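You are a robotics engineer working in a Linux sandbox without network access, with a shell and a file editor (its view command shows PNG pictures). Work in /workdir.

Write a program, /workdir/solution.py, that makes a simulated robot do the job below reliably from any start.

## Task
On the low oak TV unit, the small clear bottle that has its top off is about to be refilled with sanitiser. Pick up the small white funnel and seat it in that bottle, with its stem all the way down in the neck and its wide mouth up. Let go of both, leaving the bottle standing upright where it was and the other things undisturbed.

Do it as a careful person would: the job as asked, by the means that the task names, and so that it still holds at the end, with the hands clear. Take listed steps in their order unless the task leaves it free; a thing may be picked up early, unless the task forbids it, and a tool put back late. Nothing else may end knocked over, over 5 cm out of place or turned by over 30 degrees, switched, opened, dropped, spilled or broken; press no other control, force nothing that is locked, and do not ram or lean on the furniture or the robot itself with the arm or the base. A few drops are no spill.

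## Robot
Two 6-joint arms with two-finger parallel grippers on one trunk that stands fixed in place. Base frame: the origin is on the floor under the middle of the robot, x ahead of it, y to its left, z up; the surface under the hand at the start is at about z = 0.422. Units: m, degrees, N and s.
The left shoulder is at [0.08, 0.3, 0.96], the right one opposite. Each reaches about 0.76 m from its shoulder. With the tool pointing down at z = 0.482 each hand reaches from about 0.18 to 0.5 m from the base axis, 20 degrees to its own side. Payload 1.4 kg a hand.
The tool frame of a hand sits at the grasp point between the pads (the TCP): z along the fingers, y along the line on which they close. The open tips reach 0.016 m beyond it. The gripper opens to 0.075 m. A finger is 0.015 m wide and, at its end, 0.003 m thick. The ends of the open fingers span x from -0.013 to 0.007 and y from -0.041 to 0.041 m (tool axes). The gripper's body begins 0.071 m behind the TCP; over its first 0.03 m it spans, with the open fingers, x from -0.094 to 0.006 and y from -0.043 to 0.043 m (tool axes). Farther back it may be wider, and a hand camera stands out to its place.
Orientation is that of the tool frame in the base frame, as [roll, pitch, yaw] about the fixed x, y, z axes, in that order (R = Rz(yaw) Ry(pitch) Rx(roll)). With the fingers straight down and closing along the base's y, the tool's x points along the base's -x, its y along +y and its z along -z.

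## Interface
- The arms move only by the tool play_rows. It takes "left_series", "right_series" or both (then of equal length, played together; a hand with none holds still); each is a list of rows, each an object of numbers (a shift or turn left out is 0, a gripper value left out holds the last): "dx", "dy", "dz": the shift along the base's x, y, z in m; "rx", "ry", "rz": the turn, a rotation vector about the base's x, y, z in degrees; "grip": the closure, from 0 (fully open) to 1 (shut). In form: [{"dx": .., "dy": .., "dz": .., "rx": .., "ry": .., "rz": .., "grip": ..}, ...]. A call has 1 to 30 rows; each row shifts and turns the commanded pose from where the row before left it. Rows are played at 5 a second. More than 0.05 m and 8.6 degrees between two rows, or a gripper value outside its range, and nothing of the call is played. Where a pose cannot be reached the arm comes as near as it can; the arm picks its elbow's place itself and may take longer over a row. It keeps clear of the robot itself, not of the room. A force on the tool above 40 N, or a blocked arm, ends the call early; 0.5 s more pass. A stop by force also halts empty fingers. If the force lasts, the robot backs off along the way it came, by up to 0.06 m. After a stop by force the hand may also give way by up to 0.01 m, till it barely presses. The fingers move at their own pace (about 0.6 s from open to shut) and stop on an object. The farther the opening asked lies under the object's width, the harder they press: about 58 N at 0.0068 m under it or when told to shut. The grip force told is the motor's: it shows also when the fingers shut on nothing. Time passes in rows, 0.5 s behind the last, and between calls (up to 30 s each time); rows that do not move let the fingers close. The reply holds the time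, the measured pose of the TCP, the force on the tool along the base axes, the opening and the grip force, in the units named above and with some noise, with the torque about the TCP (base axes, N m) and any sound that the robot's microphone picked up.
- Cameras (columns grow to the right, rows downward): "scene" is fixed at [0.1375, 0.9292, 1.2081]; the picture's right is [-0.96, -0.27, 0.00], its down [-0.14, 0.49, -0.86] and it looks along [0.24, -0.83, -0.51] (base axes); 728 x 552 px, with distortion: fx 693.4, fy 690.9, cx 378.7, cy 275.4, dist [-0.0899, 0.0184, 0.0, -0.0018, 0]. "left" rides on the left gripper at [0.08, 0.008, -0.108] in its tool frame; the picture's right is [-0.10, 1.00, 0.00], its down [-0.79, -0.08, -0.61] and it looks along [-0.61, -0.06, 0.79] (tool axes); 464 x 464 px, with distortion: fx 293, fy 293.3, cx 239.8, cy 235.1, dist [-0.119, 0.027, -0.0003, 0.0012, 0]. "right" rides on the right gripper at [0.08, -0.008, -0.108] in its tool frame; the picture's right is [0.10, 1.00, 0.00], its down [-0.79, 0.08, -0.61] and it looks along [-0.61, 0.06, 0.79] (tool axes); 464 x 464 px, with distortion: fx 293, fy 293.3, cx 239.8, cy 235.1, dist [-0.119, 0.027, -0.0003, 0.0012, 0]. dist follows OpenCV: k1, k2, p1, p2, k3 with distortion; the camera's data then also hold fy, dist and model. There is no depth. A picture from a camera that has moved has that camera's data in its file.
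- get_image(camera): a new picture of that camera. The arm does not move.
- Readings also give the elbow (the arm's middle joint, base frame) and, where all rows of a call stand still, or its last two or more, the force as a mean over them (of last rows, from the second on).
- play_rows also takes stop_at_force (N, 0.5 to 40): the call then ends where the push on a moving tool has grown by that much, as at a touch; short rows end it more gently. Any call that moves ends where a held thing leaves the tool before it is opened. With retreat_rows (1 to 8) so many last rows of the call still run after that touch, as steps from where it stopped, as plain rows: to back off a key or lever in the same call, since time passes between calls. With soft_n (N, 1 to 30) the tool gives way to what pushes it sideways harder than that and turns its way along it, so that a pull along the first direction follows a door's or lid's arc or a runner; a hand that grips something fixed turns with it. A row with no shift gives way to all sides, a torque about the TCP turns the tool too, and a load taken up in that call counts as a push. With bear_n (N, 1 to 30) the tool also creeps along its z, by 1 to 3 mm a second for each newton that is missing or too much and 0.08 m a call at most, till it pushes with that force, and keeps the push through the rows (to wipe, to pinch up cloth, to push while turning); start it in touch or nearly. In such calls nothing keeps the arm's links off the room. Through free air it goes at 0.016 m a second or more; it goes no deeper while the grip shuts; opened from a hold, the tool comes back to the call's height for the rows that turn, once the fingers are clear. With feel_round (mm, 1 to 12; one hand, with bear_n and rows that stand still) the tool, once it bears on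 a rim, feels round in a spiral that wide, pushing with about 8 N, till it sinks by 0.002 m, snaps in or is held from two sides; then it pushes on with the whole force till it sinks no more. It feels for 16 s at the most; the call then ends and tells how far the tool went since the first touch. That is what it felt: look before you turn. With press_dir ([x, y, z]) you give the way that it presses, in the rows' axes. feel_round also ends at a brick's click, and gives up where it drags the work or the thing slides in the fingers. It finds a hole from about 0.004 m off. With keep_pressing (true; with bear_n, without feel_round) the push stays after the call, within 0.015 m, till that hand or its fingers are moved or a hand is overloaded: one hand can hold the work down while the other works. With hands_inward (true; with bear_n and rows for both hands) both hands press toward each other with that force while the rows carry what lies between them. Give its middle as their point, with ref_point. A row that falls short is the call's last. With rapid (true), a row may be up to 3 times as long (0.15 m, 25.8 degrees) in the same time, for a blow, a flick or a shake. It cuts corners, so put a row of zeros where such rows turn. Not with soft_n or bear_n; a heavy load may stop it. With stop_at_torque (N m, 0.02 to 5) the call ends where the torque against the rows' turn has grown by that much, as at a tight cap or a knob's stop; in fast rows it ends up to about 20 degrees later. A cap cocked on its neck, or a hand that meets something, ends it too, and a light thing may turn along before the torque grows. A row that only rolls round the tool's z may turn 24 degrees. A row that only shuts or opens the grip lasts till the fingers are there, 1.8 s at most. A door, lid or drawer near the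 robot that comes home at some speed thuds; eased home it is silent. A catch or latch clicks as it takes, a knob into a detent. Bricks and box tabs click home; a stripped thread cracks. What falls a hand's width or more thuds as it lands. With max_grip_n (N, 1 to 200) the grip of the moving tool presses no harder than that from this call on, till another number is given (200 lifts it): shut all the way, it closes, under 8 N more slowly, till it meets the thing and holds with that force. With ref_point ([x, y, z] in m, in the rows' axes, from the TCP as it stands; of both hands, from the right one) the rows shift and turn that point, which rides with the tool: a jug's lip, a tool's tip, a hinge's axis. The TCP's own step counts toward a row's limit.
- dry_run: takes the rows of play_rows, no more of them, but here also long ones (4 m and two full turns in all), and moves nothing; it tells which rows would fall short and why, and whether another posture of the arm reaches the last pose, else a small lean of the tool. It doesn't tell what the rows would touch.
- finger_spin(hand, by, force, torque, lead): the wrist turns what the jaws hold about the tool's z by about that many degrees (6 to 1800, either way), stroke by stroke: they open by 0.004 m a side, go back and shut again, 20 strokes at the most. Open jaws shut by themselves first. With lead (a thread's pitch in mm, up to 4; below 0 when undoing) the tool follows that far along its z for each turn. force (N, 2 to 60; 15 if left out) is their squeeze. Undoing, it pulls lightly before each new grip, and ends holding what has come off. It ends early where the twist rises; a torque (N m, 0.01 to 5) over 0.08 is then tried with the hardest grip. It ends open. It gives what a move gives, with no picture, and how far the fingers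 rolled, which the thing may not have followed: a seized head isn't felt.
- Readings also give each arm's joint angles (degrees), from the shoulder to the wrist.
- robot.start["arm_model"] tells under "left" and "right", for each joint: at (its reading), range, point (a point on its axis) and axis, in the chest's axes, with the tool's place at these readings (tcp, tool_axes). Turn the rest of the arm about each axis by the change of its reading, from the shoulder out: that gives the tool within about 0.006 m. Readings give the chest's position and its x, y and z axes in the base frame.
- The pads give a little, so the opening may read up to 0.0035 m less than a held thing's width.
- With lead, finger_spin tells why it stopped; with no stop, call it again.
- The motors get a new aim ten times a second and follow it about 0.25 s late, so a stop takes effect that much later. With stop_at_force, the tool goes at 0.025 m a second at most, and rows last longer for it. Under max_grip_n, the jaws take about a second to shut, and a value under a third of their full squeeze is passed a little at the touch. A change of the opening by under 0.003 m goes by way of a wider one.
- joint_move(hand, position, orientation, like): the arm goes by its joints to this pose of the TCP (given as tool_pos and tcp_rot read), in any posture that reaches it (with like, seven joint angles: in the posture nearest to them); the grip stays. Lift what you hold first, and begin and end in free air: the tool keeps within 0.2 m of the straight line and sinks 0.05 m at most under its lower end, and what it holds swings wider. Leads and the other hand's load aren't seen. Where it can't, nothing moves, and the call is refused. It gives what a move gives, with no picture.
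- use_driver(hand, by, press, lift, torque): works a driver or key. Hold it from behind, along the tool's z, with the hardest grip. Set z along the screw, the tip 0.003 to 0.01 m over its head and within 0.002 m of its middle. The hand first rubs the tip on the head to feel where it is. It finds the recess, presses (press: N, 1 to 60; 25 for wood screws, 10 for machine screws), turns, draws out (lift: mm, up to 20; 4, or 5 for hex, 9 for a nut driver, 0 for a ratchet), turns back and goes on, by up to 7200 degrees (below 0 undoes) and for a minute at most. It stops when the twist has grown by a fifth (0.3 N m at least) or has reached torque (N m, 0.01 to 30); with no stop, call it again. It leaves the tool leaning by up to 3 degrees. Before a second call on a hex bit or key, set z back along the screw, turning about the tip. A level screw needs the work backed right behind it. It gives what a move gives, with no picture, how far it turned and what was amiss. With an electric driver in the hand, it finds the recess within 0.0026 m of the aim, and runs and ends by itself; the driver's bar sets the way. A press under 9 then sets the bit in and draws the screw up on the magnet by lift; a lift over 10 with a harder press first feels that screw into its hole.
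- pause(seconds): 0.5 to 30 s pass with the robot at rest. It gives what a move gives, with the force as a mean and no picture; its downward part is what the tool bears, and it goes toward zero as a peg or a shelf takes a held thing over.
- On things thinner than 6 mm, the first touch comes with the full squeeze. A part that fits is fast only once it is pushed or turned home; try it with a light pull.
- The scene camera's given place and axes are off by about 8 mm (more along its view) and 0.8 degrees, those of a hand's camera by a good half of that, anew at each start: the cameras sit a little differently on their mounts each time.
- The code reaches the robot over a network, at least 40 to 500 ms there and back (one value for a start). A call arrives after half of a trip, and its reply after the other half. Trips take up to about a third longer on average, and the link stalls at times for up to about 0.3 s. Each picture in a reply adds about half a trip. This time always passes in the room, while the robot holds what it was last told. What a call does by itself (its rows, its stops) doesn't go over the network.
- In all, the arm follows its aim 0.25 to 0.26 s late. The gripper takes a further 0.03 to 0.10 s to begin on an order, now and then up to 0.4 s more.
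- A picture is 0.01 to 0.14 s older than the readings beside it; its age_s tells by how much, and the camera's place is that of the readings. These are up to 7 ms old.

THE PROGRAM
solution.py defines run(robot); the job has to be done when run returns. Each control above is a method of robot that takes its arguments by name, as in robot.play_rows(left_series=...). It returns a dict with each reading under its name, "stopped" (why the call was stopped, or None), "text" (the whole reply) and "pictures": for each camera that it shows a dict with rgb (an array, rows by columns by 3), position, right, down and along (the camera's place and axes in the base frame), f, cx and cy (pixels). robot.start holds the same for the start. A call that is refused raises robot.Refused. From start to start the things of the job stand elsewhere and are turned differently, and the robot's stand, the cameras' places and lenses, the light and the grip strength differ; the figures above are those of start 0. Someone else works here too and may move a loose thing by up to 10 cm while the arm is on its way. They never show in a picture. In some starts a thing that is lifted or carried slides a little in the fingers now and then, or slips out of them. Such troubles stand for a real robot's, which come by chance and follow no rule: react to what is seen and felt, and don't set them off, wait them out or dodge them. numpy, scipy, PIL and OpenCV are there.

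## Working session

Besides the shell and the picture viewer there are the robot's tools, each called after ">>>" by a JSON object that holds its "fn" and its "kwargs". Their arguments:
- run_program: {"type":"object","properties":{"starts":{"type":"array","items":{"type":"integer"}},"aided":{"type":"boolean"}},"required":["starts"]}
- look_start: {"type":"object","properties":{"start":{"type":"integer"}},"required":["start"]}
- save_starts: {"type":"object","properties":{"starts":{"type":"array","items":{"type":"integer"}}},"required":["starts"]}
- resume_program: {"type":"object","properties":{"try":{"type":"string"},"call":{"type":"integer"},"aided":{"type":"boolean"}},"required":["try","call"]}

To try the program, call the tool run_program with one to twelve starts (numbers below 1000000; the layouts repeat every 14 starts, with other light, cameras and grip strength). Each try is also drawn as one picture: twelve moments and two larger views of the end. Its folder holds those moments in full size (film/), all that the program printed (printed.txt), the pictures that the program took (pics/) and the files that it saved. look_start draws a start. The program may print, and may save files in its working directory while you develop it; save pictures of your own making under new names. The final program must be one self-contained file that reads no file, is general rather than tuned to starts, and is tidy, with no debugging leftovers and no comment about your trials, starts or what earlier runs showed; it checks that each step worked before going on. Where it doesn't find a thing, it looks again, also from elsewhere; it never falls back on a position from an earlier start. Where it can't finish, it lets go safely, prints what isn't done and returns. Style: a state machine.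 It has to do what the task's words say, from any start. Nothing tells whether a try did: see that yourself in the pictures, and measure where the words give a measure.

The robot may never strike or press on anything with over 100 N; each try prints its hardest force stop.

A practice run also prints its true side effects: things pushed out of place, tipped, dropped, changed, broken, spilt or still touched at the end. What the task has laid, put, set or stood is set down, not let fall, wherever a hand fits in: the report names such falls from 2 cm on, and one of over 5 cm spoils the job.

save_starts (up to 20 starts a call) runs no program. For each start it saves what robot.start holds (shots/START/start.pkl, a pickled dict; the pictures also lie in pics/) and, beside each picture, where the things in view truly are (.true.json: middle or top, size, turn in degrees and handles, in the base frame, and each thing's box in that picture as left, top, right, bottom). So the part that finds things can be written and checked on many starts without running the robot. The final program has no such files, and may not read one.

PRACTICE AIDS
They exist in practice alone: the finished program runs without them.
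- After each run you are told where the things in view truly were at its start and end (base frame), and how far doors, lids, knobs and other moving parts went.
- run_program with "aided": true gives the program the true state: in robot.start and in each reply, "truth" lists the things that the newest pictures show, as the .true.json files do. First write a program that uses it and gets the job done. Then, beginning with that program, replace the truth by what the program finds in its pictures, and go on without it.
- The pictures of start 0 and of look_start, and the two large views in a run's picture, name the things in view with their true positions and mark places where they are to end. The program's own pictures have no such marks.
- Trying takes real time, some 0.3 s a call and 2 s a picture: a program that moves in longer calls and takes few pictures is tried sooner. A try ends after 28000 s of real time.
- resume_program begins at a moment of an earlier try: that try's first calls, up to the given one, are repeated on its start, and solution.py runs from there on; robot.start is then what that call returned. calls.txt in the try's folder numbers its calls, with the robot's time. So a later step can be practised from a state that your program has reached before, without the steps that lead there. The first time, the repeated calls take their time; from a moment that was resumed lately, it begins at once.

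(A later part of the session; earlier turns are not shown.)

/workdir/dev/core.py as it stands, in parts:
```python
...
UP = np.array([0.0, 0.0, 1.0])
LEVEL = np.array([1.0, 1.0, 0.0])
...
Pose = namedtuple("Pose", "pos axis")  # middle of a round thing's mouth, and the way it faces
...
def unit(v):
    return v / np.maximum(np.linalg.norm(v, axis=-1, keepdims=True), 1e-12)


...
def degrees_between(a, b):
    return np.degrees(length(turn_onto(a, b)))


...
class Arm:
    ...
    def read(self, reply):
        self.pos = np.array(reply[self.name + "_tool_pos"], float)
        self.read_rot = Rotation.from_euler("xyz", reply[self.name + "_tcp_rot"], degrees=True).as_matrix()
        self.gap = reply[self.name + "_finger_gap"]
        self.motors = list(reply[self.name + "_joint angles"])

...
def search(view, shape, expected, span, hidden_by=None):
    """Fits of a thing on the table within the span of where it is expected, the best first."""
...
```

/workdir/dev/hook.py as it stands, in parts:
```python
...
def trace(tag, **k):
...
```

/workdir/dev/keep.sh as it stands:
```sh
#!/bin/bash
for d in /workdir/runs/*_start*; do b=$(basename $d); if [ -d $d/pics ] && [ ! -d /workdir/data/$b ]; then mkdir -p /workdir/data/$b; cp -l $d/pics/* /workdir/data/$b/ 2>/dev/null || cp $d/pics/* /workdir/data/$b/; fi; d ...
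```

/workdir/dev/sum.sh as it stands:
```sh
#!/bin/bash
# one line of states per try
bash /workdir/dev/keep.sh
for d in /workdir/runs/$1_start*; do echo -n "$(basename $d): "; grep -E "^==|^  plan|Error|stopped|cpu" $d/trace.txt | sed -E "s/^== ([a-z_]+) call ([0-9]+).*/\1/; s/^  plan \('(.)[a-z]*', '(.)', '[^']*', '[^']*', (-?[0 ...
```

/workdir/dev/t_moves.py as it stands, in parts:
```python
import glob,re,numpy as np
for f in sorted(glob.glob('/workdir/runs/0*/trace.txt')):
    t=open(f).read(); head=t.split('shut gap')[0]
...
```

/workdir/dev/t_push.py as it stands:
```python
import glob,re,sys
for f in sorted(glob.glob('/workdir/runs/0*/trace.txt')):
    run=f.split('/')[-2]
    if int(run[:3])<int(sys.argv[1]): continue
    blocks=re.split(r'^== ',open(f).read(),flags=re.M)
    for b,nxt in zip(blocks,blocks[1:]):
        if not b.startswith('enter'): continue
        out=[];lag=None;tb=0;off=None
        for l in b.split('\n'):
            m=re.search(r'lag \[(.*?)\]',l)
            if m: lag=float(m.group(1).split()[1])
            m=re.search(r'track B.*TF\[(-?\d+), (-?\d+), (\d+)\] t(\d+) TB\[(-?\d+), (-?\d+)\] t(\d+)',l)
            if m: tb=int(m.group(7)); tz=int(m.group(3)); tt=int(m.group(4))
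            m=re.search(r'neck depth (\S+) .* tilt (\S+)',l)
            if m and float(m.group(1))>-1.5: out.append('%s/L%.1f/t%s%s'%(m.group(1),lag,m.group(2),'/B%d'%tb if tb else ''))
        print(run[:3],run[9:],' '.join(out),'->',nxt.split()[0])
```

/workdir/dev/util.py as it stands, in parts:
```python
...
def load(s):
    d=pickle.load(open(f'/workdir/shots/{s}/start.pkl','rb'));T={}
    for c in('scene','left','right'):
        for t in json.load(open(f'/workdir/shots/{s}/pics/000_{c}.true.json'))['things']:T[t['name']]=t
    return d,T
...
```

>>> {"fn": "run_program", "kwargs": {"starts": [66,67,68,69,70,71,72,73,74,75,76,77], "aided": true}}

```text
start 66: the program ran to its end; ended at 151 s after 63 calls; force stops 0; side effects: none; picture: runs/027_start66/film.png
truly, at the start (base frame, m): small funnel middle [0.545, 0.07, 0.445], turned 173.0 degrees; small white-topped spray bottle middle [0.452, -0.163, 0.467], turned 140.0 degrees; large black pump head middle [0.409, -0.229, 0.654], slid to -0.0 (shut 0.0, open 0.014); large black pump top middle [0.405, -0.234, 0.531], turned 165.0 degrees; large black-topped pump bottle middle [0.405, -0.234, 0.52], turned 165.0 degrees; small pink pump middle [0.565, -0.075, 0.533], slid to -0.0 (shut 0.0, open 0.006); pink spray button middle [0.623, -0.014, 0.533], slid to -0.0 (shut 0.0, open 0.005); clear spray cover middle [0.623, -0.014, 0.529], turned -35.0 degrees; pink pump top middle [0.561, -0.072, 0.474], turned -41.0 degrees; pink spray top middle [0.623, -0.014, 0.475], turned -35.0 degrees; small pink-topped lotion bottle middle [0.561, -0.072, 0.467], turned -41.0 degrees; small pink-topped spray bottle middle [0.623, -0.014, 0.467], turned -35.0 degrees
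truly, at the end (base frame, m): small funnel middle [0.452, -0.163, 0.515], turned 145.0 degrees; small white-topped spray bottle middle [0.452, -0.163, 0.467], turned 140.0 degrees; large black pump head middle [0.409, -0.229, 0.654], slid to -0.0 (shut 0.0, open 0.014); large black pump top middle [0.405, -0.234, 0.531], turned 165.0 degrees; large black-topped pump bottle middle [0.405, -0.234, 0.52], turned 165.0 degrees; small pink pump middle [0.565, -0.075, 0.533], slid to -0.0 (shut 0.0, open 0.006)
truly, parts that move: large black pump head slides from 0 (shut) to 14 (open) mm: -0 at the start, -0 to -0 on the way, -0 at the end; small pink pump slides from 0 (shut) to 6 (open) mm: -0 at the start, -0 to -0 on the way, -0 at the end; pink spray button slides from 0 (shut) to 5 (open) mm: -0 at the start, -0 to -0 on the way, -0 at the end; white spray button slides from 0 (shut) to 5 (open) mm: -0 at the start, -0 to -0 on the way, -0 at the end
Done: the funnel is seated in the bottle.

start 67: the program ran to its end; ended at 482 s after 215 calls; force stops 0; side effects: none; picture: runs/027_start67/film.png
truly, at the start (base frame, m): small funnel middle [0.426, 0.028, 0.445], turned -70.0 degrees; small white-topped spray bottle middle [0.626, -0.129, 0.467], turned -176.0 degrees; large black pump head middle [0.409, -0.158, 0.654], slid to -0.0 (shut 0.0, open 0.014); large black pump top middle [0.405, -0.163, 0.531], turned 165.0 degrees; large black-topped pump bottle middle [0.405, -0.163, 0.52], turned 165.0 degrees; small pink pump middle [0.565, -0.005, 0.533], slid to -0.0 (shut 0.0, open 0.006); pink spray button middle [0.623, 0.057, 0.533], slid to -0.0 (shut 0.0, open 0.005); clear spray cover middle [0.623, 0.057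, 0.529], turned -35.0 degrees; pink pump top middle [0.561, -0.001, 0.474], turned -41.0 degrees; pink spray top middle [0.623, 0.057, 0.475], turned -35.0 degrees; small pink-topped lotion bottle middle [0.561, -0.001, 0.467], turned -41.0 degrees; small pink-topped spray bottle middle [0.623, 0.057, 0.467], turned -35.0 degrees
truly, at the end (base frame, m): small funnel middle [0.627, -0.129, 0.515], turned -124.0 degrees; small white-topped spray bottle middle [0.627, -0.129, 0.467], turned -176.0 degrees; large black pump head middle [0.409, -0.158, 0.654], slid to -0.0 (shut 0.0, open 0.014); large black pump top middle [0.405, -0.163, 0.531], turned 165.0 degrees; large black-topped pump bottle middle [0.405, -0.163, 0.52], turned 165.0 degrees
truly, parts that move: large black pump head slides from 0 (shut) to 14 (open) mm: -0 at the start, -0 to -0 on the way, -0 at the end; small pink pump slides from 0 (shut) to 6 (open) mm: -0 at the start, -0 to -0 on the way, -0 at the end; pink spray button slides from 0 (shut) to 5 (open) mm: -0 at the start, -0 to -0 on the way, -0 at the end; white spray button slides from 0 (shut) to 5 (open) mm: -0 at the start, -0 to -0 on the way, -0 at the end
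Done: the funnel is seated in the bottle.

start 68: the program ran to its end; ended at 158 s after 80 calls; force stops 0; side effects: none; picture: runs/027_start68/film.png
truly, at the start (base frame, m): small funnel middle [0.412, 0.025, 0.445], turned 106.0 degrees; small white-topped spray bottle middle [0.33, -0.032, 0.467], turned -47.0 degrees; large black pump head middle [0.373, -0.193, 0.654], slid to -0.0 (shut 0.0, open 0.014); large black pump top middle [0.37, -0.199, 0.531], turned 165.0 degrees; large black-topped pump bottle middle [0.37, -0.199, 0.52], turned 165.0 degrees; small pink pump middle [0.529, -0.04, 0.533], slid to -0.0 (shut 0.0, open 0.006); clear spray cover middle [0.587, 0.022, 0.529], turned -35.0 degrees; pink pump top middle [0.525, -0.037, 0.474], turned -41.0 degrees; pink spray top middle [0.587, 0.022, 0.475], turned -35.0 degrees; small pink-topped lotion bottle middle [0.525, -0.037, 0.467], turned -41.0 degrees; small pink-topped spray bottle middle [0.587, 0.022, 0.467], turned -35.0 degrees
truly, at the end (base frame, m): small funnel middle [0.33, -0.032, 0.515], turned 152.0 degrees; small white-topped spray bottle middle [0.33, -0.032, 0.467], turned -47.0 degrees; large black pump head middle [0.373, -0.193, 0.654], slid to -0.0 (shut 0.0, open 0.014); large black pump top middle [0.37, -0.199, 0.531], turned 165.0 degrees; large black-topped pump bottle middle [0.37, -0.199, 0.52], turned 165.0 degrees; small pink pump middle [0.529, -0.04, 0.533], slid to -0.0 (shut 0.0, open 0.006)
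truly, parts that move: large black pump head slides from 0 (shut) to 14 (open) mm: -0 at the start, -0 to -0 on the way, -0 at the end; small pink pump slides from 0 (shut) to 6 (open) mm: -0 at the start, -0 to -0 on the way, -0 at the end; pink spray button slides from 0 (shut) to 5 (open) mm: -0 at the start, -0 to -0 on the way, -0 at the end; white spray button slides from 0 (shut) to 5 (open) mm: -0 at the start, -0 to -0 on the way, -0 at the end
Done: the funnel is seated in the bottle.

start 69: the program ran to its end; ended at 148 s after 64 calls; force stops 0; side effects: none; picture: runs/027_start69/film.png
truly, at the start (base frame, m): small funnel middle [0.504, 0.022, 0.445], turned 142.0 degrees; small white-topped spray bottle middle [0.639, -0.097, 0.467], turned -24.0 degrees; large black pump head middle [0.444, -0.193, 0.654], slid to -0.0 (shut 0.0, open 0.014); large black pump top middle [0.441, -0.199, 0.531], turned 165.0 degrees; large black-topped pump bottle middle [0.441, -0.199, 0.52], turned 165.0 degrees; small pink pump middle [0.6, -0.04, 0.533], slid to -0.0 (shut 0.0, open 0.006); pink pump top middle [0.596, -0.037, 0.474], turned -41.0 degrees; pink spray button middle [0.658, 0.022, 0.533], slid to -0.0 (shut 0.0, open 0.005); clear spray cover middle [0.658, 0.022, 0.529], turned -35.0 degrees; small pink-topped lotion bottle middle [0.596, -0.037, 0.467], turned -41.0 degrees; pink spray top middle [0.658, 0.022, 0.475], turned -35.0 degrees; small pink-topped spray bottle middle [0.658, 0.022, 0.467], turned -35.0 degrees
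truly, at the end (base frame, m): small funnel middle [0.64, -0.097, 0.515], turned 106.0 degrees; small white-topped spray bottle middle [0.639, -0.097, 0.467], turned -25.0 degrees; large black pump head middle [0.444, -0.193, 0.654], slid to -0.0 (shut 0.0, open 0.014); large black pump top middle [0.441, -0.199, 0.531], turned 165.0 degrees; large black-topped pump bottle middle [0.441, -0.199, 0.52], turned 165.0 degrees
truly, parts that move: large black pump head slides from 0 (shut) to 14 (open) mm: -0 at the start, -0 to -0 on the way, -0 at the end; small pink pump slides from 0 (shut) to 6 (open) mm: -0 at the start, -0 to -0 on the way, -0 at the end; pink spray button slides from 0 (shut) to 5 (open) mm: -0 at the start, -0 to -0 on the way, -0 at the end; white spray button slides from 0 (shut) to 5 (open) mm: -0 at the start, -0 to -0 on the way, -0 at the end
Done: the funnel is seated in the bottle.

start 70: the program ran to its end; ended at 146 s after 77 calls; force stops 0; side effects: none; picture: runs/027_start70/film.png
truly, at the start (base frame, m): small funnel middle [0.536, 0.137, 0.445], turned -7.0 degrees; small white-topped spray bottle middle [0.486, -0.017, 0.467], turned -60.0 degrees; large black pump head middle [0.409, -0.158, 0.654], slid to -0.0 (shut 0.0, open 0.014); large black pump top middle [0.405, -0.163, 0.531], turned 165.0 degrees; large black-topped pump bottle middle [0.405, -0.163, 0.52], turned 165.0 degrees; small pink pump middle [0.565, -0.005, 0.533], slid to -0.0 (shut 0.0, open 0.006); pink pump top middle [0.561, -0.001, 0.474], turned -41.0 degrees; pink spray button middle [0.623, 0.057, 0.533], slid to -0.0 (shut 0.0, open 0.005); clear spray cover middle [0.623, 0.057, 0.529], turned -35.0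 degrees; small pink-topped lotion bottle middle [0.561, -0.001, 0.467], turned -41.0 degrees; pink spray top middle [0.623, 0.057, 0.475], turned -35.0 degrees
truly, at the end (base frame, m): small funnel middle [0.487, -0.017, 0.515], turned 3.0 degrees; small white-topped spray bottle middle [0.487, -0.017, 0.467], turned -60.0 degrees; large black pump head middle [0.409, -0.158, 0.654], slid to -0.0 (shut 0.0, open 0.014); large black pump top middle [0.405, -0.163, 0.531], turned 165.0 degrees; large black-topped pump bottle middle [0.405, -0.163, 0.52], turned 165.0 degrees
truly, parts that move: large black pump head slides from 0 (shut) to 14 (open) mm: -0 at the start, -0 to -0 on the way, -0 at the end; small pink pump slides from 0 (shut) to 6 (open) mm: -0 at the start, -0 to -0 on the way, -0 at the end; pink spray button slides from 0 (shut) to 5 (open) mm: -0 at the start, -0 to -0 on the way, -0 at the end; white spray button slides from 0 (shut) to 5 (open) mm: -0 at the start, -0 to -0 on the way, -0 at the end
Done: the funnel is seated in the bottle.

start 71: the program ran to its end; ended at 141 s after 68 calls; force stops 0; side effects: none; picture: runs/027_start71/film.png
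truly, at the start (base frame, m): small funnel middle [0.474, 0.052, 0.445], turned 33.0 degrees; small white-topped spray bottle middle [0.354, -0.067, 0.467], turned 18.0 degrees; large black pump head middle [0.409, -0.158, 0.654], slid to -0.0 (shut 0.0, open 0.014); large black pump top middle [0.405, -0.163, 0.531], turned 165.0 degrees; large black-topped pump bottle middle [0.405, -0.163, 0.52], turned 165.0 degrees; small pink pump middle [0.565, -0.005, 0.533], slid to -0.0 (shut 0.0, open 0.006); pink pump top middle [0.561, -0.001, 0.474], turned -41.0 degrees; pink spray button middle [0.623, 0.057, 0.533], slid to -0.0 (shut 0.0, open 0.005); clear spray cover middle [0.623, 0.057, 0.529], turned -35.0 degrees; small pink-topped lotion bottle middle [0.561, -0.001, 0.467], turned -41.0 degrees; pink spray top middle [0.623, 0.057, 0.475], turned -35.0 degrees
truly, at the end (base frame, m): small funnel middle [0.354, -0.067, 0.515], turned 10.0 degrees; small white-topped spray bottle middle [0.354, -0.067, 0.467], turned 18.0 degrees; large black pump head middle [0.409, -0.158, 0.654], slid to -0.0 (shut 0.0, open 0.014); large black pump top middle [0.405, -0.163, 0.531], turned 165.0 degrees; large black-topped pump bottle middle [0.405, -0.163, 0.52], turned 165.0 degrees
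truly, parts that move: large black pump head slides from 0 (shut) to 14 (open) mm: -0 at the start, -0 to -0 on the way, -0 at the end; small pink pump slides from 0 (shut) to 6 (open) mm: -0 at the start, -0 to -0 on the way, -0 at the end; pink spray button slides from 0 (shut) to 5 (open) mm: -0 at the start, -0 to -0 on the way, -0 at the end; white spray button slides from 0 (shut) to 5 (open) mm: -0 at the start, -0 to -0 on the way, -0 at the end
Done: the funnel is seated in the bottle.

start 72: the program ran to its end; ended at 347 s after 150 calls; force stops 0; side effects: none; picture: runs/027_start72/film.png
truly, at the start (base frame, m): small funnel middle [0.53, 0.112, 0.445], turned 147.0 degrees; small white-topped spray bottle middle [0.621, -0.085, 0.467], turned 98.0 degrees; large black pump head middle [0.409, -0.158, 0.654], slid to -0.0 (shut 0.0, open 0.014); large black pump top middle [0.405, -0.163, 0.531], turned 165.0 degrees; large black-topped pump bottle middle [0.405, -0.163, 0.52], turned 165.0 degrees; small pink pump middle [0.565, -0.005, 0.533], slid to -0.0 (shut 0.0, open 0.006); pink pump top middle [0.561, -0.001, 0.474], turned -41.0 degrees; pink spray button middle [0.623, 0.057, 0.533], slid to -0.0 (shut 0.0, open 0.005); clear spray cover middle [0.623, 0.057, 0.529], turned -35.0 degrees; small pink-topped lotion bottle middle [0.561, -0.001, 0.467], turned -41.0 degrees; pink spray top middle [0.623, 0.057, 0.475], turned -35.0 degrees; small pink-topped spray bottle middle [0.623, 0.057, 0.467], turned -35.0 degrees
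truly, at the end (base frame, m): small funnel middle [0.621, -0.085, 0.515], turned -174.0 degrees; small white-topped spray bottle middle [0.621, -0.085, 0.467], turned 98.0 degrees; large black pump head middle [0.409, -0.158, 0.654], slid to -0.0 (shut 0.0, open 0.014); large black pump top middle [0.405, -0.163, 0.531], turned 165.0 degrees; large black-topped pump bottle middle [0.405, -0.163, 0.52], turned 165.0 degrees
truly, parts that move: large black pump head slides from 0 (shut) to 14 (open) mm: -0 at the start, -0 to -0 on the way, -0 at the end; small pink pump slides from 0 (shut) to 6 (open) mm: -0 at the start, -0 to -0 on the way, -0 at the end; pink spray button slides from 0 (shut) to 5 (open) mm: -0 at the start, -0 to -0 on the way, -0 at the end; white spray button slides from 0 (shut) to 5 (open) mm: -0 at the start, -0 to -0 on the way, -0 at the end
Done: the funnel is seated in the bottle.

start 73: the program ran to its end; ended at 288 s after 178 calls; force stops 0; side effects: none; picture: runs/027_start73/film.png
truly, at the start (base frame, m): small funnel middle [0.511, -0.025, 0.445], turned -47.0 degrees; small white-topped spray bottle middle [0.435, 0.063, 0.467], turned -90.0 degrees; large black pump head middle [0.409, -0.158, 0.654], slid to -0.0 (shut 0.0, open 0.014); large black pump top middle [0.405, -0.163, 0.531], turned 165.0 degrees; large black-topped pump bottle middle [0.405, -0.163, 0.52], turned 165.0 degrees; small pink pump middle [0.565, -0.005, 0.533], slid to -0.0 (shut 0.0, open 0.006); pink pump top middle [0.561, -0.001, 0.474], turned -41.0 degrees; small pink-topped lotion bottle middle [0.561, -0.001, 0.467], turned -41.0 degrees; pink spray button middle [0.623, 0.057, 0.533], slid to -0.0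 (shut 0.0, open 0.005); clear spray cover middle [0.623, 0.057, 0.529], turned -35.0 degrees; pink spray top middle [0.623, 0.057, 0.475], turned -35.0 degrees; small pink-topped spray bottle middle [0.623, 0.057, 0.467], turned -35.0 degrees
truly, at the end (base frame, m): small funnel middle [0.435, 0.065, 0.515], turned -161.0 degrees; small white-topped spray bottle middle [0.435, 0.065, 0.467], turned -89.0 degrees; large black pump head middle [0.409, -0.158, 0.654], slid to -0.0 (shut 0.0, open 0.014); large black pump top middle [0.405, -0.163, 0.531], turned 165.0 degrees; large black-topped pump bottle middle [0.405, -0.163, 0.52], turned 165.0 degrees
truly, parts that move: large black pump head slides from 0 (shut) to 14 (open) mm: -0 at the start, -0 to -0 on the way, -0 at the end; small pink pump slides from 0 (shut) to 6 (open) mm: -0 at the start, -0 to -0 on the way, -0 at the end; pink spray button slides from 0 (shut) to 5 (open) mm: -0 at the start, -0 to -0 on the way, -0 at the end; white spray button slides from 0 (shut) to 5 (open) mm: -0 at the start, -0 to -0 on the way, -0 at the end
Done: the funnel is seated in the bottle.

start 74: the program ran to its end; ended at 168 s after 106 calls; force stops 0; side effects: none; picture: runs/027_start74/film.png
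truly, at the start (base frame, m): small funnel middle [0.589, 0.19, 0.445], turned -132.0 degrees; small white-topped spray bottle middle [0.453, -0.035, 0.467], turned -133.0 degrees; large black pump head middle [0.409, -0.158, 0.654], slid to -0.0 (shut 0.0, open 0.014); large black pump top middle [0.405, -0.163, 0.531], turned 165.0 degrees; large black-topped pump bottle middle [0.405, -0.163, 0.52], turned 165.0 degrees; small pink pump middle [0.565, -0.005, 0.533], slid to -0.0 (shut 0.0, open 0.006); pink pump top middle [0.561, -0.001, 0.474], turned -41.0 degrees; pink spray button middle [0.623, 0.057, 0.533], slid to -0.0 (shut 0.0, open 0.005); clear spray cover middle [0.623, 0.057, 0.529], turned -35.0 degrees; pink spray top middle [0.623, 0.057, 0.475], turned -35.0 degrees; small pink-topped lotion bottle middle [0.561, -0.001, 0.467], turned -41.0 degrees; small pink-topped spray bottle middle [0.623, 0.057, 0.467], turned -35.0 degrees
truly, at the end (base frame, m): small funnel middle [0.453, -0.035, 0.515], turned -158.0 degrees; small white-topped spray bottle middle [0.453, -0.035, 0.467], turned -132.0 degrees; large black pump head middle [0.409, -0.158, 0.654], slid to -0.0 (shut 0.0, open 0.014); large black pump top middle [0.405, -0.163, 0.531], turned 165.0 degrees; large black-topped pump bottle middle [0.405, -0.163, 0.52], turned 165.0 degrees
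truly, parts that move: large black pump head slides from 0 (shut) to 14 (open) mm: -0 at the start, -0 to -0 on the way, -0 at the end; small pink pump slides from 0 (shut) to 6 (open) mm: -0 at the start, -0 to -0 on the way, -0 at the end; pink spray button slides from 0 (shut) to 5 (open) mm: -0 at the start, -0 to -0 on the way, -0 at the end; white spray button slides from 0 (shut) to 5 (open) mm: -0 at the start, -0 to -0 on the way, -0 at the end
Done: the funnel is seated in the bottle.

start 75: the program ran to its end; ended at 451 s after 180 calls; force stops 0; side effects: none; picture: runs/027_start75/film.png
truly, at the start (base frame, m): small funnel middle [0.444, 0.035, 0.445], turned 91.0 degrees; small white-topped spray bottle middle [0.541, -0.094, 0.467], turned 49.0 degrees; large black pump head middle [0.373, -0.193, 0.654], slid to -0.0 (shut 0.0, open 0.014); large black pump top middle [0.37, -0.199, 0.531], turned 165.0 degrees; small pink pump middle [0.529, -0.04, 0.533], slid to -0.0 (shut 0.0, open 0.006); large black-topped pump bottle middle [0.37, -0.199, 0.52], turned 165.0 degrees; pink spray button middle [0.587, 0.022, 0.533], slid to -0.0 (shut 0.0, open 0.005); clear spray cover middle [0.587, 0.022, 0.529], turned -35.0 degrees; pink pump top middle [0.525, -0.037, 0.474], turned -41.0 degrees; pink spray top middle [0.587, 0.022, 0.475], turned -35.0 degrees; small pink-topped lotion bottle middle [0.525, -0.037, 0.467], turned -41.0 degrees; small pink-topped spray bottle middle [0.587, 0.022, 0.467], turned -35.0 degrees
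truly, at the end (base frame, m): small funnel middle [0.541, -0.094, 0.515], turned -138.0 degrees; small white-topped spray bottle middle [0.541, -0.094, 0.467], turned 49.0 degrees; large black pump head middle [0.373, -0.193, 0.654], slid to -0.0 (shut 0.0, open 0.014); large black pump top middle [0.37, -0.199, 0.531], turned 165.0 degrees; large black-topped pump bottle middle [0.37, -0.199, 0.52], turned 165.0 degrees; small pink pump middle [0.529, -0.04, 0.533], slid to -0.0 (shut 0.0, open 0.006)
truly, parts that move: large black pump head slides from 0 (shut) to 14 (open) mm: -0 at the start, -0 to -0 on the way, -0 at the end; small pink pump slides from 0 (shut) to 6 (open) mm: -0 at the start, -0 to -0 on the way, -0 at the end; pink spray button slides from 0 (shut) to 5 (open) mm: -0 at the start, -0 to -0 on the way, -0 at the end; white spray button slides from 0 (shut) to 5 (open) mm: -0 at the start, -0 to -0 on the way, -0 at the end
Done: the funnel is seated in the bottle.

start 76: the program ran to its end; ended at 205 s after 78 calls; force stops 0; side effects: none; picture: runs/027_start76/film.png
truly, at the start (base frame, m): small funnel middle [0.473, 0.064, 0.445], turned 59.0 degrees; small white-topped spray bottle middle [0.414, -0.107, 0.467], turned -81.0 degrees; large black pump head middle [0.373, -0.193, 0.654], slid to -0.0 (shut 0.0, open 0.014); large black pump top middle [0.37, -0.199, 0.531], turned 165.0 degrees; large black-topped pump bottle middle [0.37, -0.199, 0.52], turned 165.0 degrees; small pink pump middle [0.529, -0.04, 0.533], slid to -0.0 (shut 0.0, open 0.006); pink spray button middle [0.587, 0.022, 0.533], slid to -0.0 (shut 0.0, open 0.005); clear spray cover middle [0.587, 0.022, 0.529],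 turned -35.0 degrees; pink pump top middle [0.525, -0.037, 0.474], turned -41.0 degrees; pink spray top middle [0.587, 0.022, 0.475], turned -35.0 degrees; small pink-topped lotion bottle middle [0.525, -0.037, 0.467], turned -41.0 degrees; small pink-topped spray bottle middle [0.587, 0.022, 0.467], turned -35.0 degrees
truly, at the end (base frame, m): small funnel middle [0.414, -0.107, 0.515], turned -13.0 degrees; small white-topped spray bottle middle [0.414, -0.107, 0.467], turned -81.0 degrees; large black pump head middle [0.373, -0.193, 0.654], slid to -0.0 (shut 0.0, open 0.014); large black pump top middle [0.37, -0.199, 0.531], turned 165.0 degrees; large black-topped pump bottle middle [0.37, -0.199, 0.52], turned 165.0 degrees; small pink pump middle [0.529, -0.04, 0.533], slid to -0.0 (shut 0.0, open 0.006)
truly, parts that move: large black pump head slides from 0 (shut) to 14 (open) mm: -0 at the start, -0 to -0 on the way, -0 at the end; small pink pump slides from 0 (shut) to 6 (open) mm: -0 at the start, -0 to -0 on the way, -0 at the end; pink spray button slides from 0 (shut) to 5 (open) mm: -0 at the start, -0 to -0 on the way, -0 at the end; white spray button slides from 0 (shut) to 5 (open) mm: -0 at the start, -0 to -0 on the way, -0 at the end
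Done: the funnel is seated in the bottle.

start 77: the program ran to its end; ended at 128 s after 59 calls; force stops 0; side effects: none; picture: runs/027_start77/film.png
truly, at the start (base frame, m): small funnel middle [0.602, 0.188, 0.445], turned -130.0 degrees; small white-topped spray bottle middle [0.499, 0.015, 0.467], turned -10.0 degrees; large black pump head middle [0.409, -0.158, 0.654], slid to -0.0 (shut 0.0, open 0.014); large black pump top middle [0.405, -0.163, 0.531], turned 165.0 degrees; large black-topped pump bottle middle [0.405, -0.163, 0.52], turned 165.0 degrees; small pink pump middle [0.565, -0.005, 0.533], slid to -0.0 (shut 0.0, open 0.006); pink pump top middle [0.561, -0.001, 0.474], turned -41.0 degrees; pink spray button middle [0.623, 0.057, 0.533], slid to -0.0 (shut 0.0, open 0.005); clear spray cover middle [0.623, 0.057, 0.529], turned -35.0 degrees; small pink-topped lotion bottle middle [0.561, -0.001, 0.467], turned -41.0 degrees; pink spray top middle [0.623, 0.057, 0.475], turned -35.0 degrees
truly, at the end (base frame, m): small funnel middle [0.498, 0.015, 0.515], turned -141.0 degrees; small white-topped spray bottle middle [0.498, 0.015, 0.467], turned -10.0 degrees; large black pump head middle [0.409, -0.158, 0.654], slid to -0.0 (shut 0.0, open 0.014); large black pump top middle [0.405, -0.163, 0.531], turned 165.0 degrees; large black-topped pump bottle middle [0.405, -0.163, 0.52], turned 165.0 degrees
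truly, parts that move: large black pump head slides from 0 (shut) to 14 (open) mm: -0 at the start, -0 to -0 on the way, -0 at the end; small pink pump slides from 0 (shut) to 6 (open) mm: -0 at the start, -0 to -0 on the way, -0 at the end; pink spray button slides from 0 (shut) to 5 (open) mm: -0 at the start, -0 to -0 on the way, -0 at the end; white spray button slides from 0 (shut) to 5 (open) mm: -0 at the start, -0 to -0 on the way, -0 at the end
Done: the funnel is seated in the bottle.
```

```bash
cd /workdir; bash dev/sum.sh 027; python3 dev/t_push.py 27
```

```text
027_start66: survey choose (lB38>538) approach reach (lB38>538) grip carry align enter insert check finish cpu 52 t=145
027_start67: survey choose (rA46>538) approach reach (rA46>538) grip carry align enter withdraw enter withdraw align enter withdraw enter withdraw enter withdraw rethink recover choose (rA48>530) carry align enter withdraw align enter withdraw enter insert check finish cpu 164 t=470
027_start68: survey choose (lA30>538) approach reach (lA30>538) grip carry align enter withdraw align enter insert check finish cpu 53 t=147
027_start69: survey choose (rA42>538) approach reach (rA42>538) grip carry align enter insert check finish cpu 44 t=142
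027_start70: survey choose (lA34>538) approach reach (lA30>538) grip carry align enter withdraw enter insert check finish cpu 47 t=141
027_start71: survey choose (lA42>538) approach reach (lA42>538) grip carry align enter withdraw enter insert check finish cpu 54 t=131
027_start72: survey choose (lA38>469) approach reach (lA38>469) recover survey choose (lE6>444) approach reach (lE6>444) grip choose (lE0>469) carry set_down survey choose (rA48>538) approach reach (rA46>538) grip carry align enter insert check finish cpu 140 t=342
027_start73: survey choose (rA46>538) approach survey choose (lB-2>538) approach reach (lB-2>538) grip carry align enter withdraw enter withdraw enter withdraw align enter withdraw enter insert check finish cpu 100 t=283
027_start74: survey choose (lA42>538) approach reach (lA38>538) grip carry align enter withdraw enter withdraw align enter withdraw enter insert check finish cpu 47 t=163
027_start75: survey choose (rA38>538) approach reach (rA38>538) recover survey choose (lB48>538) approach reach (lD29>469) grip carry set_down survey choose (rB-12>538) approach reach (rB-12>538) grip carry choose (rB-17>469) carry set_down survey choose (rA38>538) approach reach (rA34>538) grip carry align enter insert check finish cpu 147 t=446
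027_start76: survey choose (lA42>538) approach reach (lA42>538) grip carry align enter insert check finish cpu 75 t=198
027_start77: survey choose (lA46>538) approach reach (lA46>538) grip carry align enter insert check finish cpu 52 t=122
027 66 0.4/L0.8/t0.4 0.8/L0.9/t0.4 3.1/L1.0/t0.7 -> insert
027 67 -0.7/L1.4/t1.5 1.4/L1.1/t1.4/B1 1.2/L1.6/t1.6/B1 0.9/L1.7/t2.4 -> withdraw
027 67 -0.9/L0.7/t1.7 -0.5/L1.1/t1.5 -> withdraw
027 67 -0.2/L1.3/t0.8 0.0/L1.2/t1.4/B1 -0.2/L1.4/t2.0/B1 -> withdraw
027 67 -1.1/L0.8/t2.4 -> withdraw
027 67 -0.4/L-0.3/t1.8/B1 -0.3/L0.1/t1.8/B1 -0.2/L0.4/t2.0/B1 -0.3/L0.8/t1.8/B1 -0.3/L1.1/t1.8/B1 -> withdraw
027 67 -0.1/L1.1/t4.5 -> withdraw
027 67 -0.3/L1.0/t1.4 1.3/L1.2/t1.9 1.5/L1.4/t1.6 1.6/L1.6/t1.6 -> withdraw
027 67 2.9/L1.2/t1.7/B1 7.0/L1.1/t5.0/B3 -> insert
027 68 0.4/L0.8/t1.0 1.9/L1.0/t0.5/B1 1.5/L1.2/t3.8 1.5/L1.4/t6.8/B1 -> withdraw
027 68 0.8/L0.8/t0.9 3.9/L0.7/t3.5/B2 -> insert
027 69 -0.5/L0.6/t1.0 4.1/L0.6/t0.5 -> insert
027 70 1.1/L0.8/t0.3 1.2/L1.1/t0.3 1.3/L1.3/t0.4 -> withdraw
027 70 1.6/L0.9/t1.1 4.5/L0.8/t2.8/B1 -> insert
027 71 0.8/L0.7/t1.8 1.3/L0.9/t0.8/B1 1.1/L1.1/t2.8/B1 -> withdraw
027 71 0.4/L0.7/t4.5 3.7/L0.6/t6.1/B1 -> insert
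027 72 -1.0/L0.9/t1.2 3.3/L0.8/t0.7/B1 -> insert
027 73 -0.5/L0.8/t0.6/B1 1.8/L1.1/t3.4/B2 -> withdraw
027 73 -1.2/L0.8/t1.5 -0.8/L0.8/t3.0/B1 0.3/L1.1/t4.4/B2 -1.0/L1.3/t7.6/B4 -> withdraw
027 73 -0.6/L1.0/t4.7/B1 -0.6/L1.3/t5.0/B1 -1.0/L1.3/t5.9/B1 -> withdraw
027 73 1.0/L0.8/t1.1 0.4/L1.0/t1.9/B1 0.5/L1.4/t2.4/B2 -> withdraw
027 73 -1.0/L0.7/t1.9 2.5/L0.6/t2.6 8.2/L0.3/t4.5/B2 -> insert
027 74 -0.8/L0.8/t1.0 1.4/L0.9/t1.5 1.5/L1.1/t1.5 1.4/L1.4/t2.6 -> withdraw
027 74 -1.0/L0.9/t3.2 0.5/L0.9/t6.3 0.5/L0.9/t9.8/B1 -> withdraw
027 74 0.3/L0.6/t1.5/B1 0.3/L0.9/t1.9/B1 0.4/L1.0/t2.6/B2 -> withdraw
027 74 -0.2/L0.7/t1.0 5.0/L0.4/t4.4/B3 -> insert
027 75 1.6/L-0.1/t0.8 6.1/L-0.1/t5.0/B4 -> insert
027 76 -1.3/L1.0/t1.8 0.7/L1.0/t1.4 4.6/L1.0/t0.6/B1 -> insert
027 77 -0.7/L1.0/t0.5 3.1/L0.9/t4.9/B3 -> insert
```

```bash
cd /workdir/dev; cat > t_miss.py <<'E'
import glob,re,sys,pickle,numpy as np
from core import *
FN,BN='small funnel','small white-topped spray bottle'
rows=[]
for f in sorted(glob.glob('/workdir/runs/0*/trace.txt')):
    run=f.split('/')[-2]
    if int(run[:3])<int(sys.argv[1]): continue
    d=pickle.load(open(f.replace('trace.txt','log.pkl'),'rb'))
    fits={}
    for x in d['fits']:
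        if x[1]=='track': fits[x[0],x[2]]=x
    blocks=re.split(r'^== ',open(f).read(),flags=re.M); k=0
    for b,nxt in zip(blocks,blocks[1:]):
        if not b.startswith('enter'): continue
        k+=1
        calls=[int(c) for c in re.findall(r'#(\d+) track B',b)]; depths=[float(c) for c in re.findall(r'neck depth (\S+)',b)]
        errs=[];ag=[]
        for c,dep in zip(calls,depths):
            F,B=fits[c,'F'],fits[c,'B']; T={t['name']:t for t in d['log'][c-1][2]['truth']}
            if FN not in T or BN not in T or T[BN]['tilt']>0: continue
            Fp,Bp=Pose(*F[5]),Pose(*B[5]); s=unit(Bp.pos-B[3]); h=unit(s*LEVEL); a=np.cross(UP,h)
            est=Fp.pos-Fp.axis*.0235-Bp.pos; tr=np.array(T[FN]['centre'])-np.array(T[BN]['centre'])-UP*.0455
            e=(tr-est)*1000; errs.append([e@h,e@a,e[2],T[FN]['tilt'],degrees_between(Fp.axis,Bp.axis),np.degrees(np.arcsin(-s[2])),np.degrees(np.arcsin(unit(F[3]-Fp.pos)@Fp.axis))]); ag.append((F[6],B[6]))
        if not errs: continue
        e=np.mean(errs,0); hold=re.search(r'gap (\S+) held',b).group(1)
        print(run[:3],run[9:].ljust(3),k,'gap',hold.ljust(4),'true-est along %5.1f across %5.1f up %5.1f | tilt true %.1f est %.1f | sight %.0f rise %.0f'%tuple(e),'agree %.2f %.2f'%tuple(np.mean(ag,0)),nxt.split()[0])
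E
python3 t_miss.py 25
```

```text
025 42  1 gap 46.3 true-est along   0.7 across  -0.0 up  -0.3 | tilt true 1.2 est 0.6 | sight 39 rise 22 agree 0.92 0.91 insert
025 44  1 gap 46.2 true-est along  -0.2 across   0.2 up  -1.1 | tilt true 1.2 est 0.8 | sight 28 rise 9 agree 0.90 0.88 insert
025 46  1 gap 46.4 true-est along  -1.9 across  -0.4 up   1.2 | tilt true 1.8 est 1.2 | sight 28 rise 10 agree 0.87 0.98 withdraw
025 46  2 gap 46.3 true-est along   4.0 across  -0.3 up  -1.2 | tilt true 10.2 est 1.3 | sight 24 rise 4 agree 0.89 0.92 insert
025 49  1 gap 45.9 true-est along  -1.8 across  -0.3 up   0.3 | tilt true 2.3 est 0.7 | sight 24 rise 4 agree 0.97 0.92 insert
025 51  1 gap 46.6 true-est along  -0.2 across   0.0 up   0.1 | tilt true 1.7 est 0.9 | sight 30 rise 10 agree 0.90 0.94 insert
025 52  1 gap 4.3  true-est along  -0.8 across  -0.5 up   0.5 | tilt true 1.4 est 0.5 | sight 36 rise 18 agree 0.87 0.97 insert
025 53  1 gap 44.1 true-est along  -0.8 across  -0.1 up  -0.1 | tilt true 2.0 est 1.2 | sight 26 rise 6 agree 0.94 0.83 insert
025 55  1 gap 45.4 true-est along  -0.2 across  -0.2 up  -0.5 | tilt true 0.6 est 1.1 | sight 26 rise 9 agree 0.80 0.94 insert
026 56  1 gap 45.6 true-est along   0.6 across  -0.4 up  -0.4 | tilt true 1.0 est 0.5 | sight 41 rise 23 agree 1.00 0.89 insert
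026 57  1 gap 4.3  true-est along  -0.5 across   0.2 up   0.1 | tilt true 1.2 est 0.4 | sight 31 rise 12 agree 0.90 0.96 insert
026 58  1 gap 4.4  true-est along   1.0 across   0.4 up  -0.5 | tilt true 0.8 est 0.7 | sight 45 rise 28 agree 0.82 0.91 insert
026 59  1 gap 44.0 true-est along  -0.4 across   0.2 up  -0.0 | tilt true 1.0 est 0.5 | sight 27 rise 8 agree 0.84 0.93 insert
026 60  1 gap 46.5 true-est along  -0.6 across  -0.5 up   0.2 | tilt true 1.5 est 0.5 | sight 29 rise 8 agree 0.97 0.93 insert
026 61  1 gap 43.8 true-est along  -0.6 across   0.3 up   0.8 | tilt true 1.0 est 0.6 | sight 41 rise 23 agree 0.88 0.93 insert
026 62  1 gap 45.9 true-est along  -0.3 across  -0.4 up  -0.4 | tilt true 2.0 est 0.8 | sight 26 rise 7 agree 0.80 0.89 insert
026 63  1 gap 45.0 true-est along  -1.3 across  -0.4 up  -0.1 | tilt true 1.8 est 0.5 | sight 26 rise 6 agree 0.97 0.91 insert
026 64  1 gap 45.3 true-est along  -0.7 across   0.5 up   0.1 | tilt true 1.0 est 0.7 | sight 34 rise 17 agree 0.90 0.91 withdraw
026 64  2 gap 45.1 true-est along  -0.7 across   0.0 up   0.4 | tilt true 3.2 est 2.2 | sight 35 rise 15 agree 0.92 0.91 insert
026 65  1 gap 44.5 true-est along  -0.6 across  -0.4 up   0.3 | tilt true 1.5 est 0.7 | sight 36 rise 15 agree 0.88 0.95 insert
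027 66  1 gap 4.1  true-est along  -0.5 across  -0.3 up   0.2 | tilt true 0.8 est 0.6 | sight 35 rise 17 agree 0.93 0.97 insert
027 67  1 gap 44.7 true-est along  -2.8 across  -0.2 up   1.2 | tilt true 2.2 est 1.6 | sight 25 rise 4 agree 0.82 0.76 withdraw
027 67  2 gap 44.7 true-est along  -0.0 across  -0.0 up  -0.4 | tilt true 3.0 est 2.2 | sight 25 rise 3 agree 0.76 0.74 withdraw
027 67  3 gap 44.7 true-est along  -1.2 across   0.3 up   0.1 | tilt true 1.0 est 1.4 | sight 24 rise 2 agree 0.79 0.74 withdraw
027 67  4 gap 44.7 true-est along   0.8 across  -0.0 up  -1.3 | tilt true 1.3 est 1.9 | sight 23 rise 3 agree 0.86 0.70 withdraw
027 67  5 gap 44.7 true-est along   1.5 across  -0.0 up  -1.2 | tilt true 0.8 est 2.1 | sight 22 rise 2 agree 0.87 0.73 withdraw
027 67  6 gap 44.4 true-est along  -0.8 across  -0.0 up   0.3 | tilt true 2.3 est 1.5 | sight 23 rise 3 agree 0.80 0.74 withdraw
027 67  7 gap 43.6 true-est along  -3.0 across  -0.5 up   1.3 | tilt true 3.8 est 1.1 | sight 22 rise 3 agree 0.85 0.83 withdraw
027 67  8 gap 43.6 true-est along  -2.4 across  -0.2 up   1.1 | tilt true 3.1 est 0.9 | sight 23 rise 3 agree 0.87 0.78 insert
027 68  1 gap 46.3 true-est along  -1.8 across   0.3 up   1.8 | tilt true 1.6 est 1.1 | sight 38 rise 18 agree 0.93 0.98 withdraw
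027 68  2 gap 46.4 true-est along  -1.7 across   0.2 up   1.5 | tilt true 0.7 est 0.5 | sight 32 rise 13 agree 0.91 0.97 insert
027 69  1 gap 45.7 true-est along   1.0 across  -0.6 up  -0.9 | tilt true 1.0 est 1.0 | sight 29 rise 12 agree 0.92 0.92 insert
027 70  1 gap 45.5 true-est along  -1.5 across   0.1 up   0.9 | tilt true 1.0 est 0.6 | sight 40 rise 24 agree 0.96 0.94 withdraw
027 70  2 gap 45.5 true-est along  -1.9 across   0.1 up   1.2 | tilt true 1.2 est 0.7 | sight 41 rise 24 agree 0.97 0.92 insert
027 71  1 gap 45.0 true-est along  -1.5 across   0.2 up   0.7 | tilt true 2.3 est 1.2 | sight 30 rise 9 agree 0.91 0.94 withdraw
027 71  2 gap 44.8 true-est along  -1.1 across   0.4 up   0.8 | tilt true 5.0 est 4.1 | sight 32 rise 7 agree 0.93 0.94 insert
027 72  1 gap 44.8 true-est along   0.7 across   0.5 up  -0.3 | tilt true 0.5 est 1.4 | sight 25 rise 5 agree 0.90 0.92 insert
027 73  1 gap 4.7  true-est along   0.3 across   0.2 up  -0.8 | tilt true 1.6 est 1.2 | sight 60 rise 47 agree 0.93 0.99 withdraw
027 73  2 gap 4.6  true-est along   0.4 across   0.5 up  -0.8 | tilt true 1.1 est 0.8 | sight 61 rise 48 agree 0.95 0.98 withdraw
027 73  3 gap 4.6  true-est along   0.8 across   0.2 up  -1.1 | tilt true 3.2 est 2.9 | sight 62 rise 48 agree 0.94 0.97 withdraw
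027 73  4 gap 4.6  true-est along   0.2 across   0.5 up  -0.6 | tilt true 1.5 est 1.1 | sight 60 rise 48 agree 0.91 0.98 withdraw
027 73  5 gap 4.6  true-est along   0.8 across   0.1 up  -0.9 | tilt true 2.4 est 1.7 | sight 62 rise 48 agree 0.94 0.98 insert
027 74  1 gap 46.5 true-est along  -1.8 across  -0.2 up   1.1 | tilt true 1.7 est 1.3 | sight 32 rise 13 agree 0.94 0.98 withdraw
027 74  2 gap 46.5 true-est along  -1.9 across  -0.3 up   1.2 | tilt true 3.7 est 3.0 | sight 34 rise 12 agree 0.94 0.98 withdraw
027 74  3 gap 46.5 true-est along  -1.6 across  -0.3 up   1.1 | tilt true 1.7 est 0.5 | sight 28 rise 6 agree 0.97 0.93 withdraw
027 74  4 gap 46.5 true-est along  -1.5 across  -0.2 up   0.9 | tilt true 1.7 est 0.8 | sight 28 rise 8 agree 0.97 0.96 insert
027 75  1 gap 43.9 true-est along  -1.5 across   0.1 up   0.6 | tilt true 1.0 est 0.7 | sight 35 rise 18 agree 0.93 0.88 insert
027 76  1 gap 45.2 true-est along  -0.0 across  -0.2 up  -0.2 | tilt true 0.7 est 1.8 | sight 33 rise 17 agree 0.81 0.88 insert
027 77  1 gap 46.4 true-est along  -0.2 across  -0.4 up  -0.2 | tilt true 1.8 est 0.4 | sight 26 rise 6 agree 0.98 0.89 insert
```

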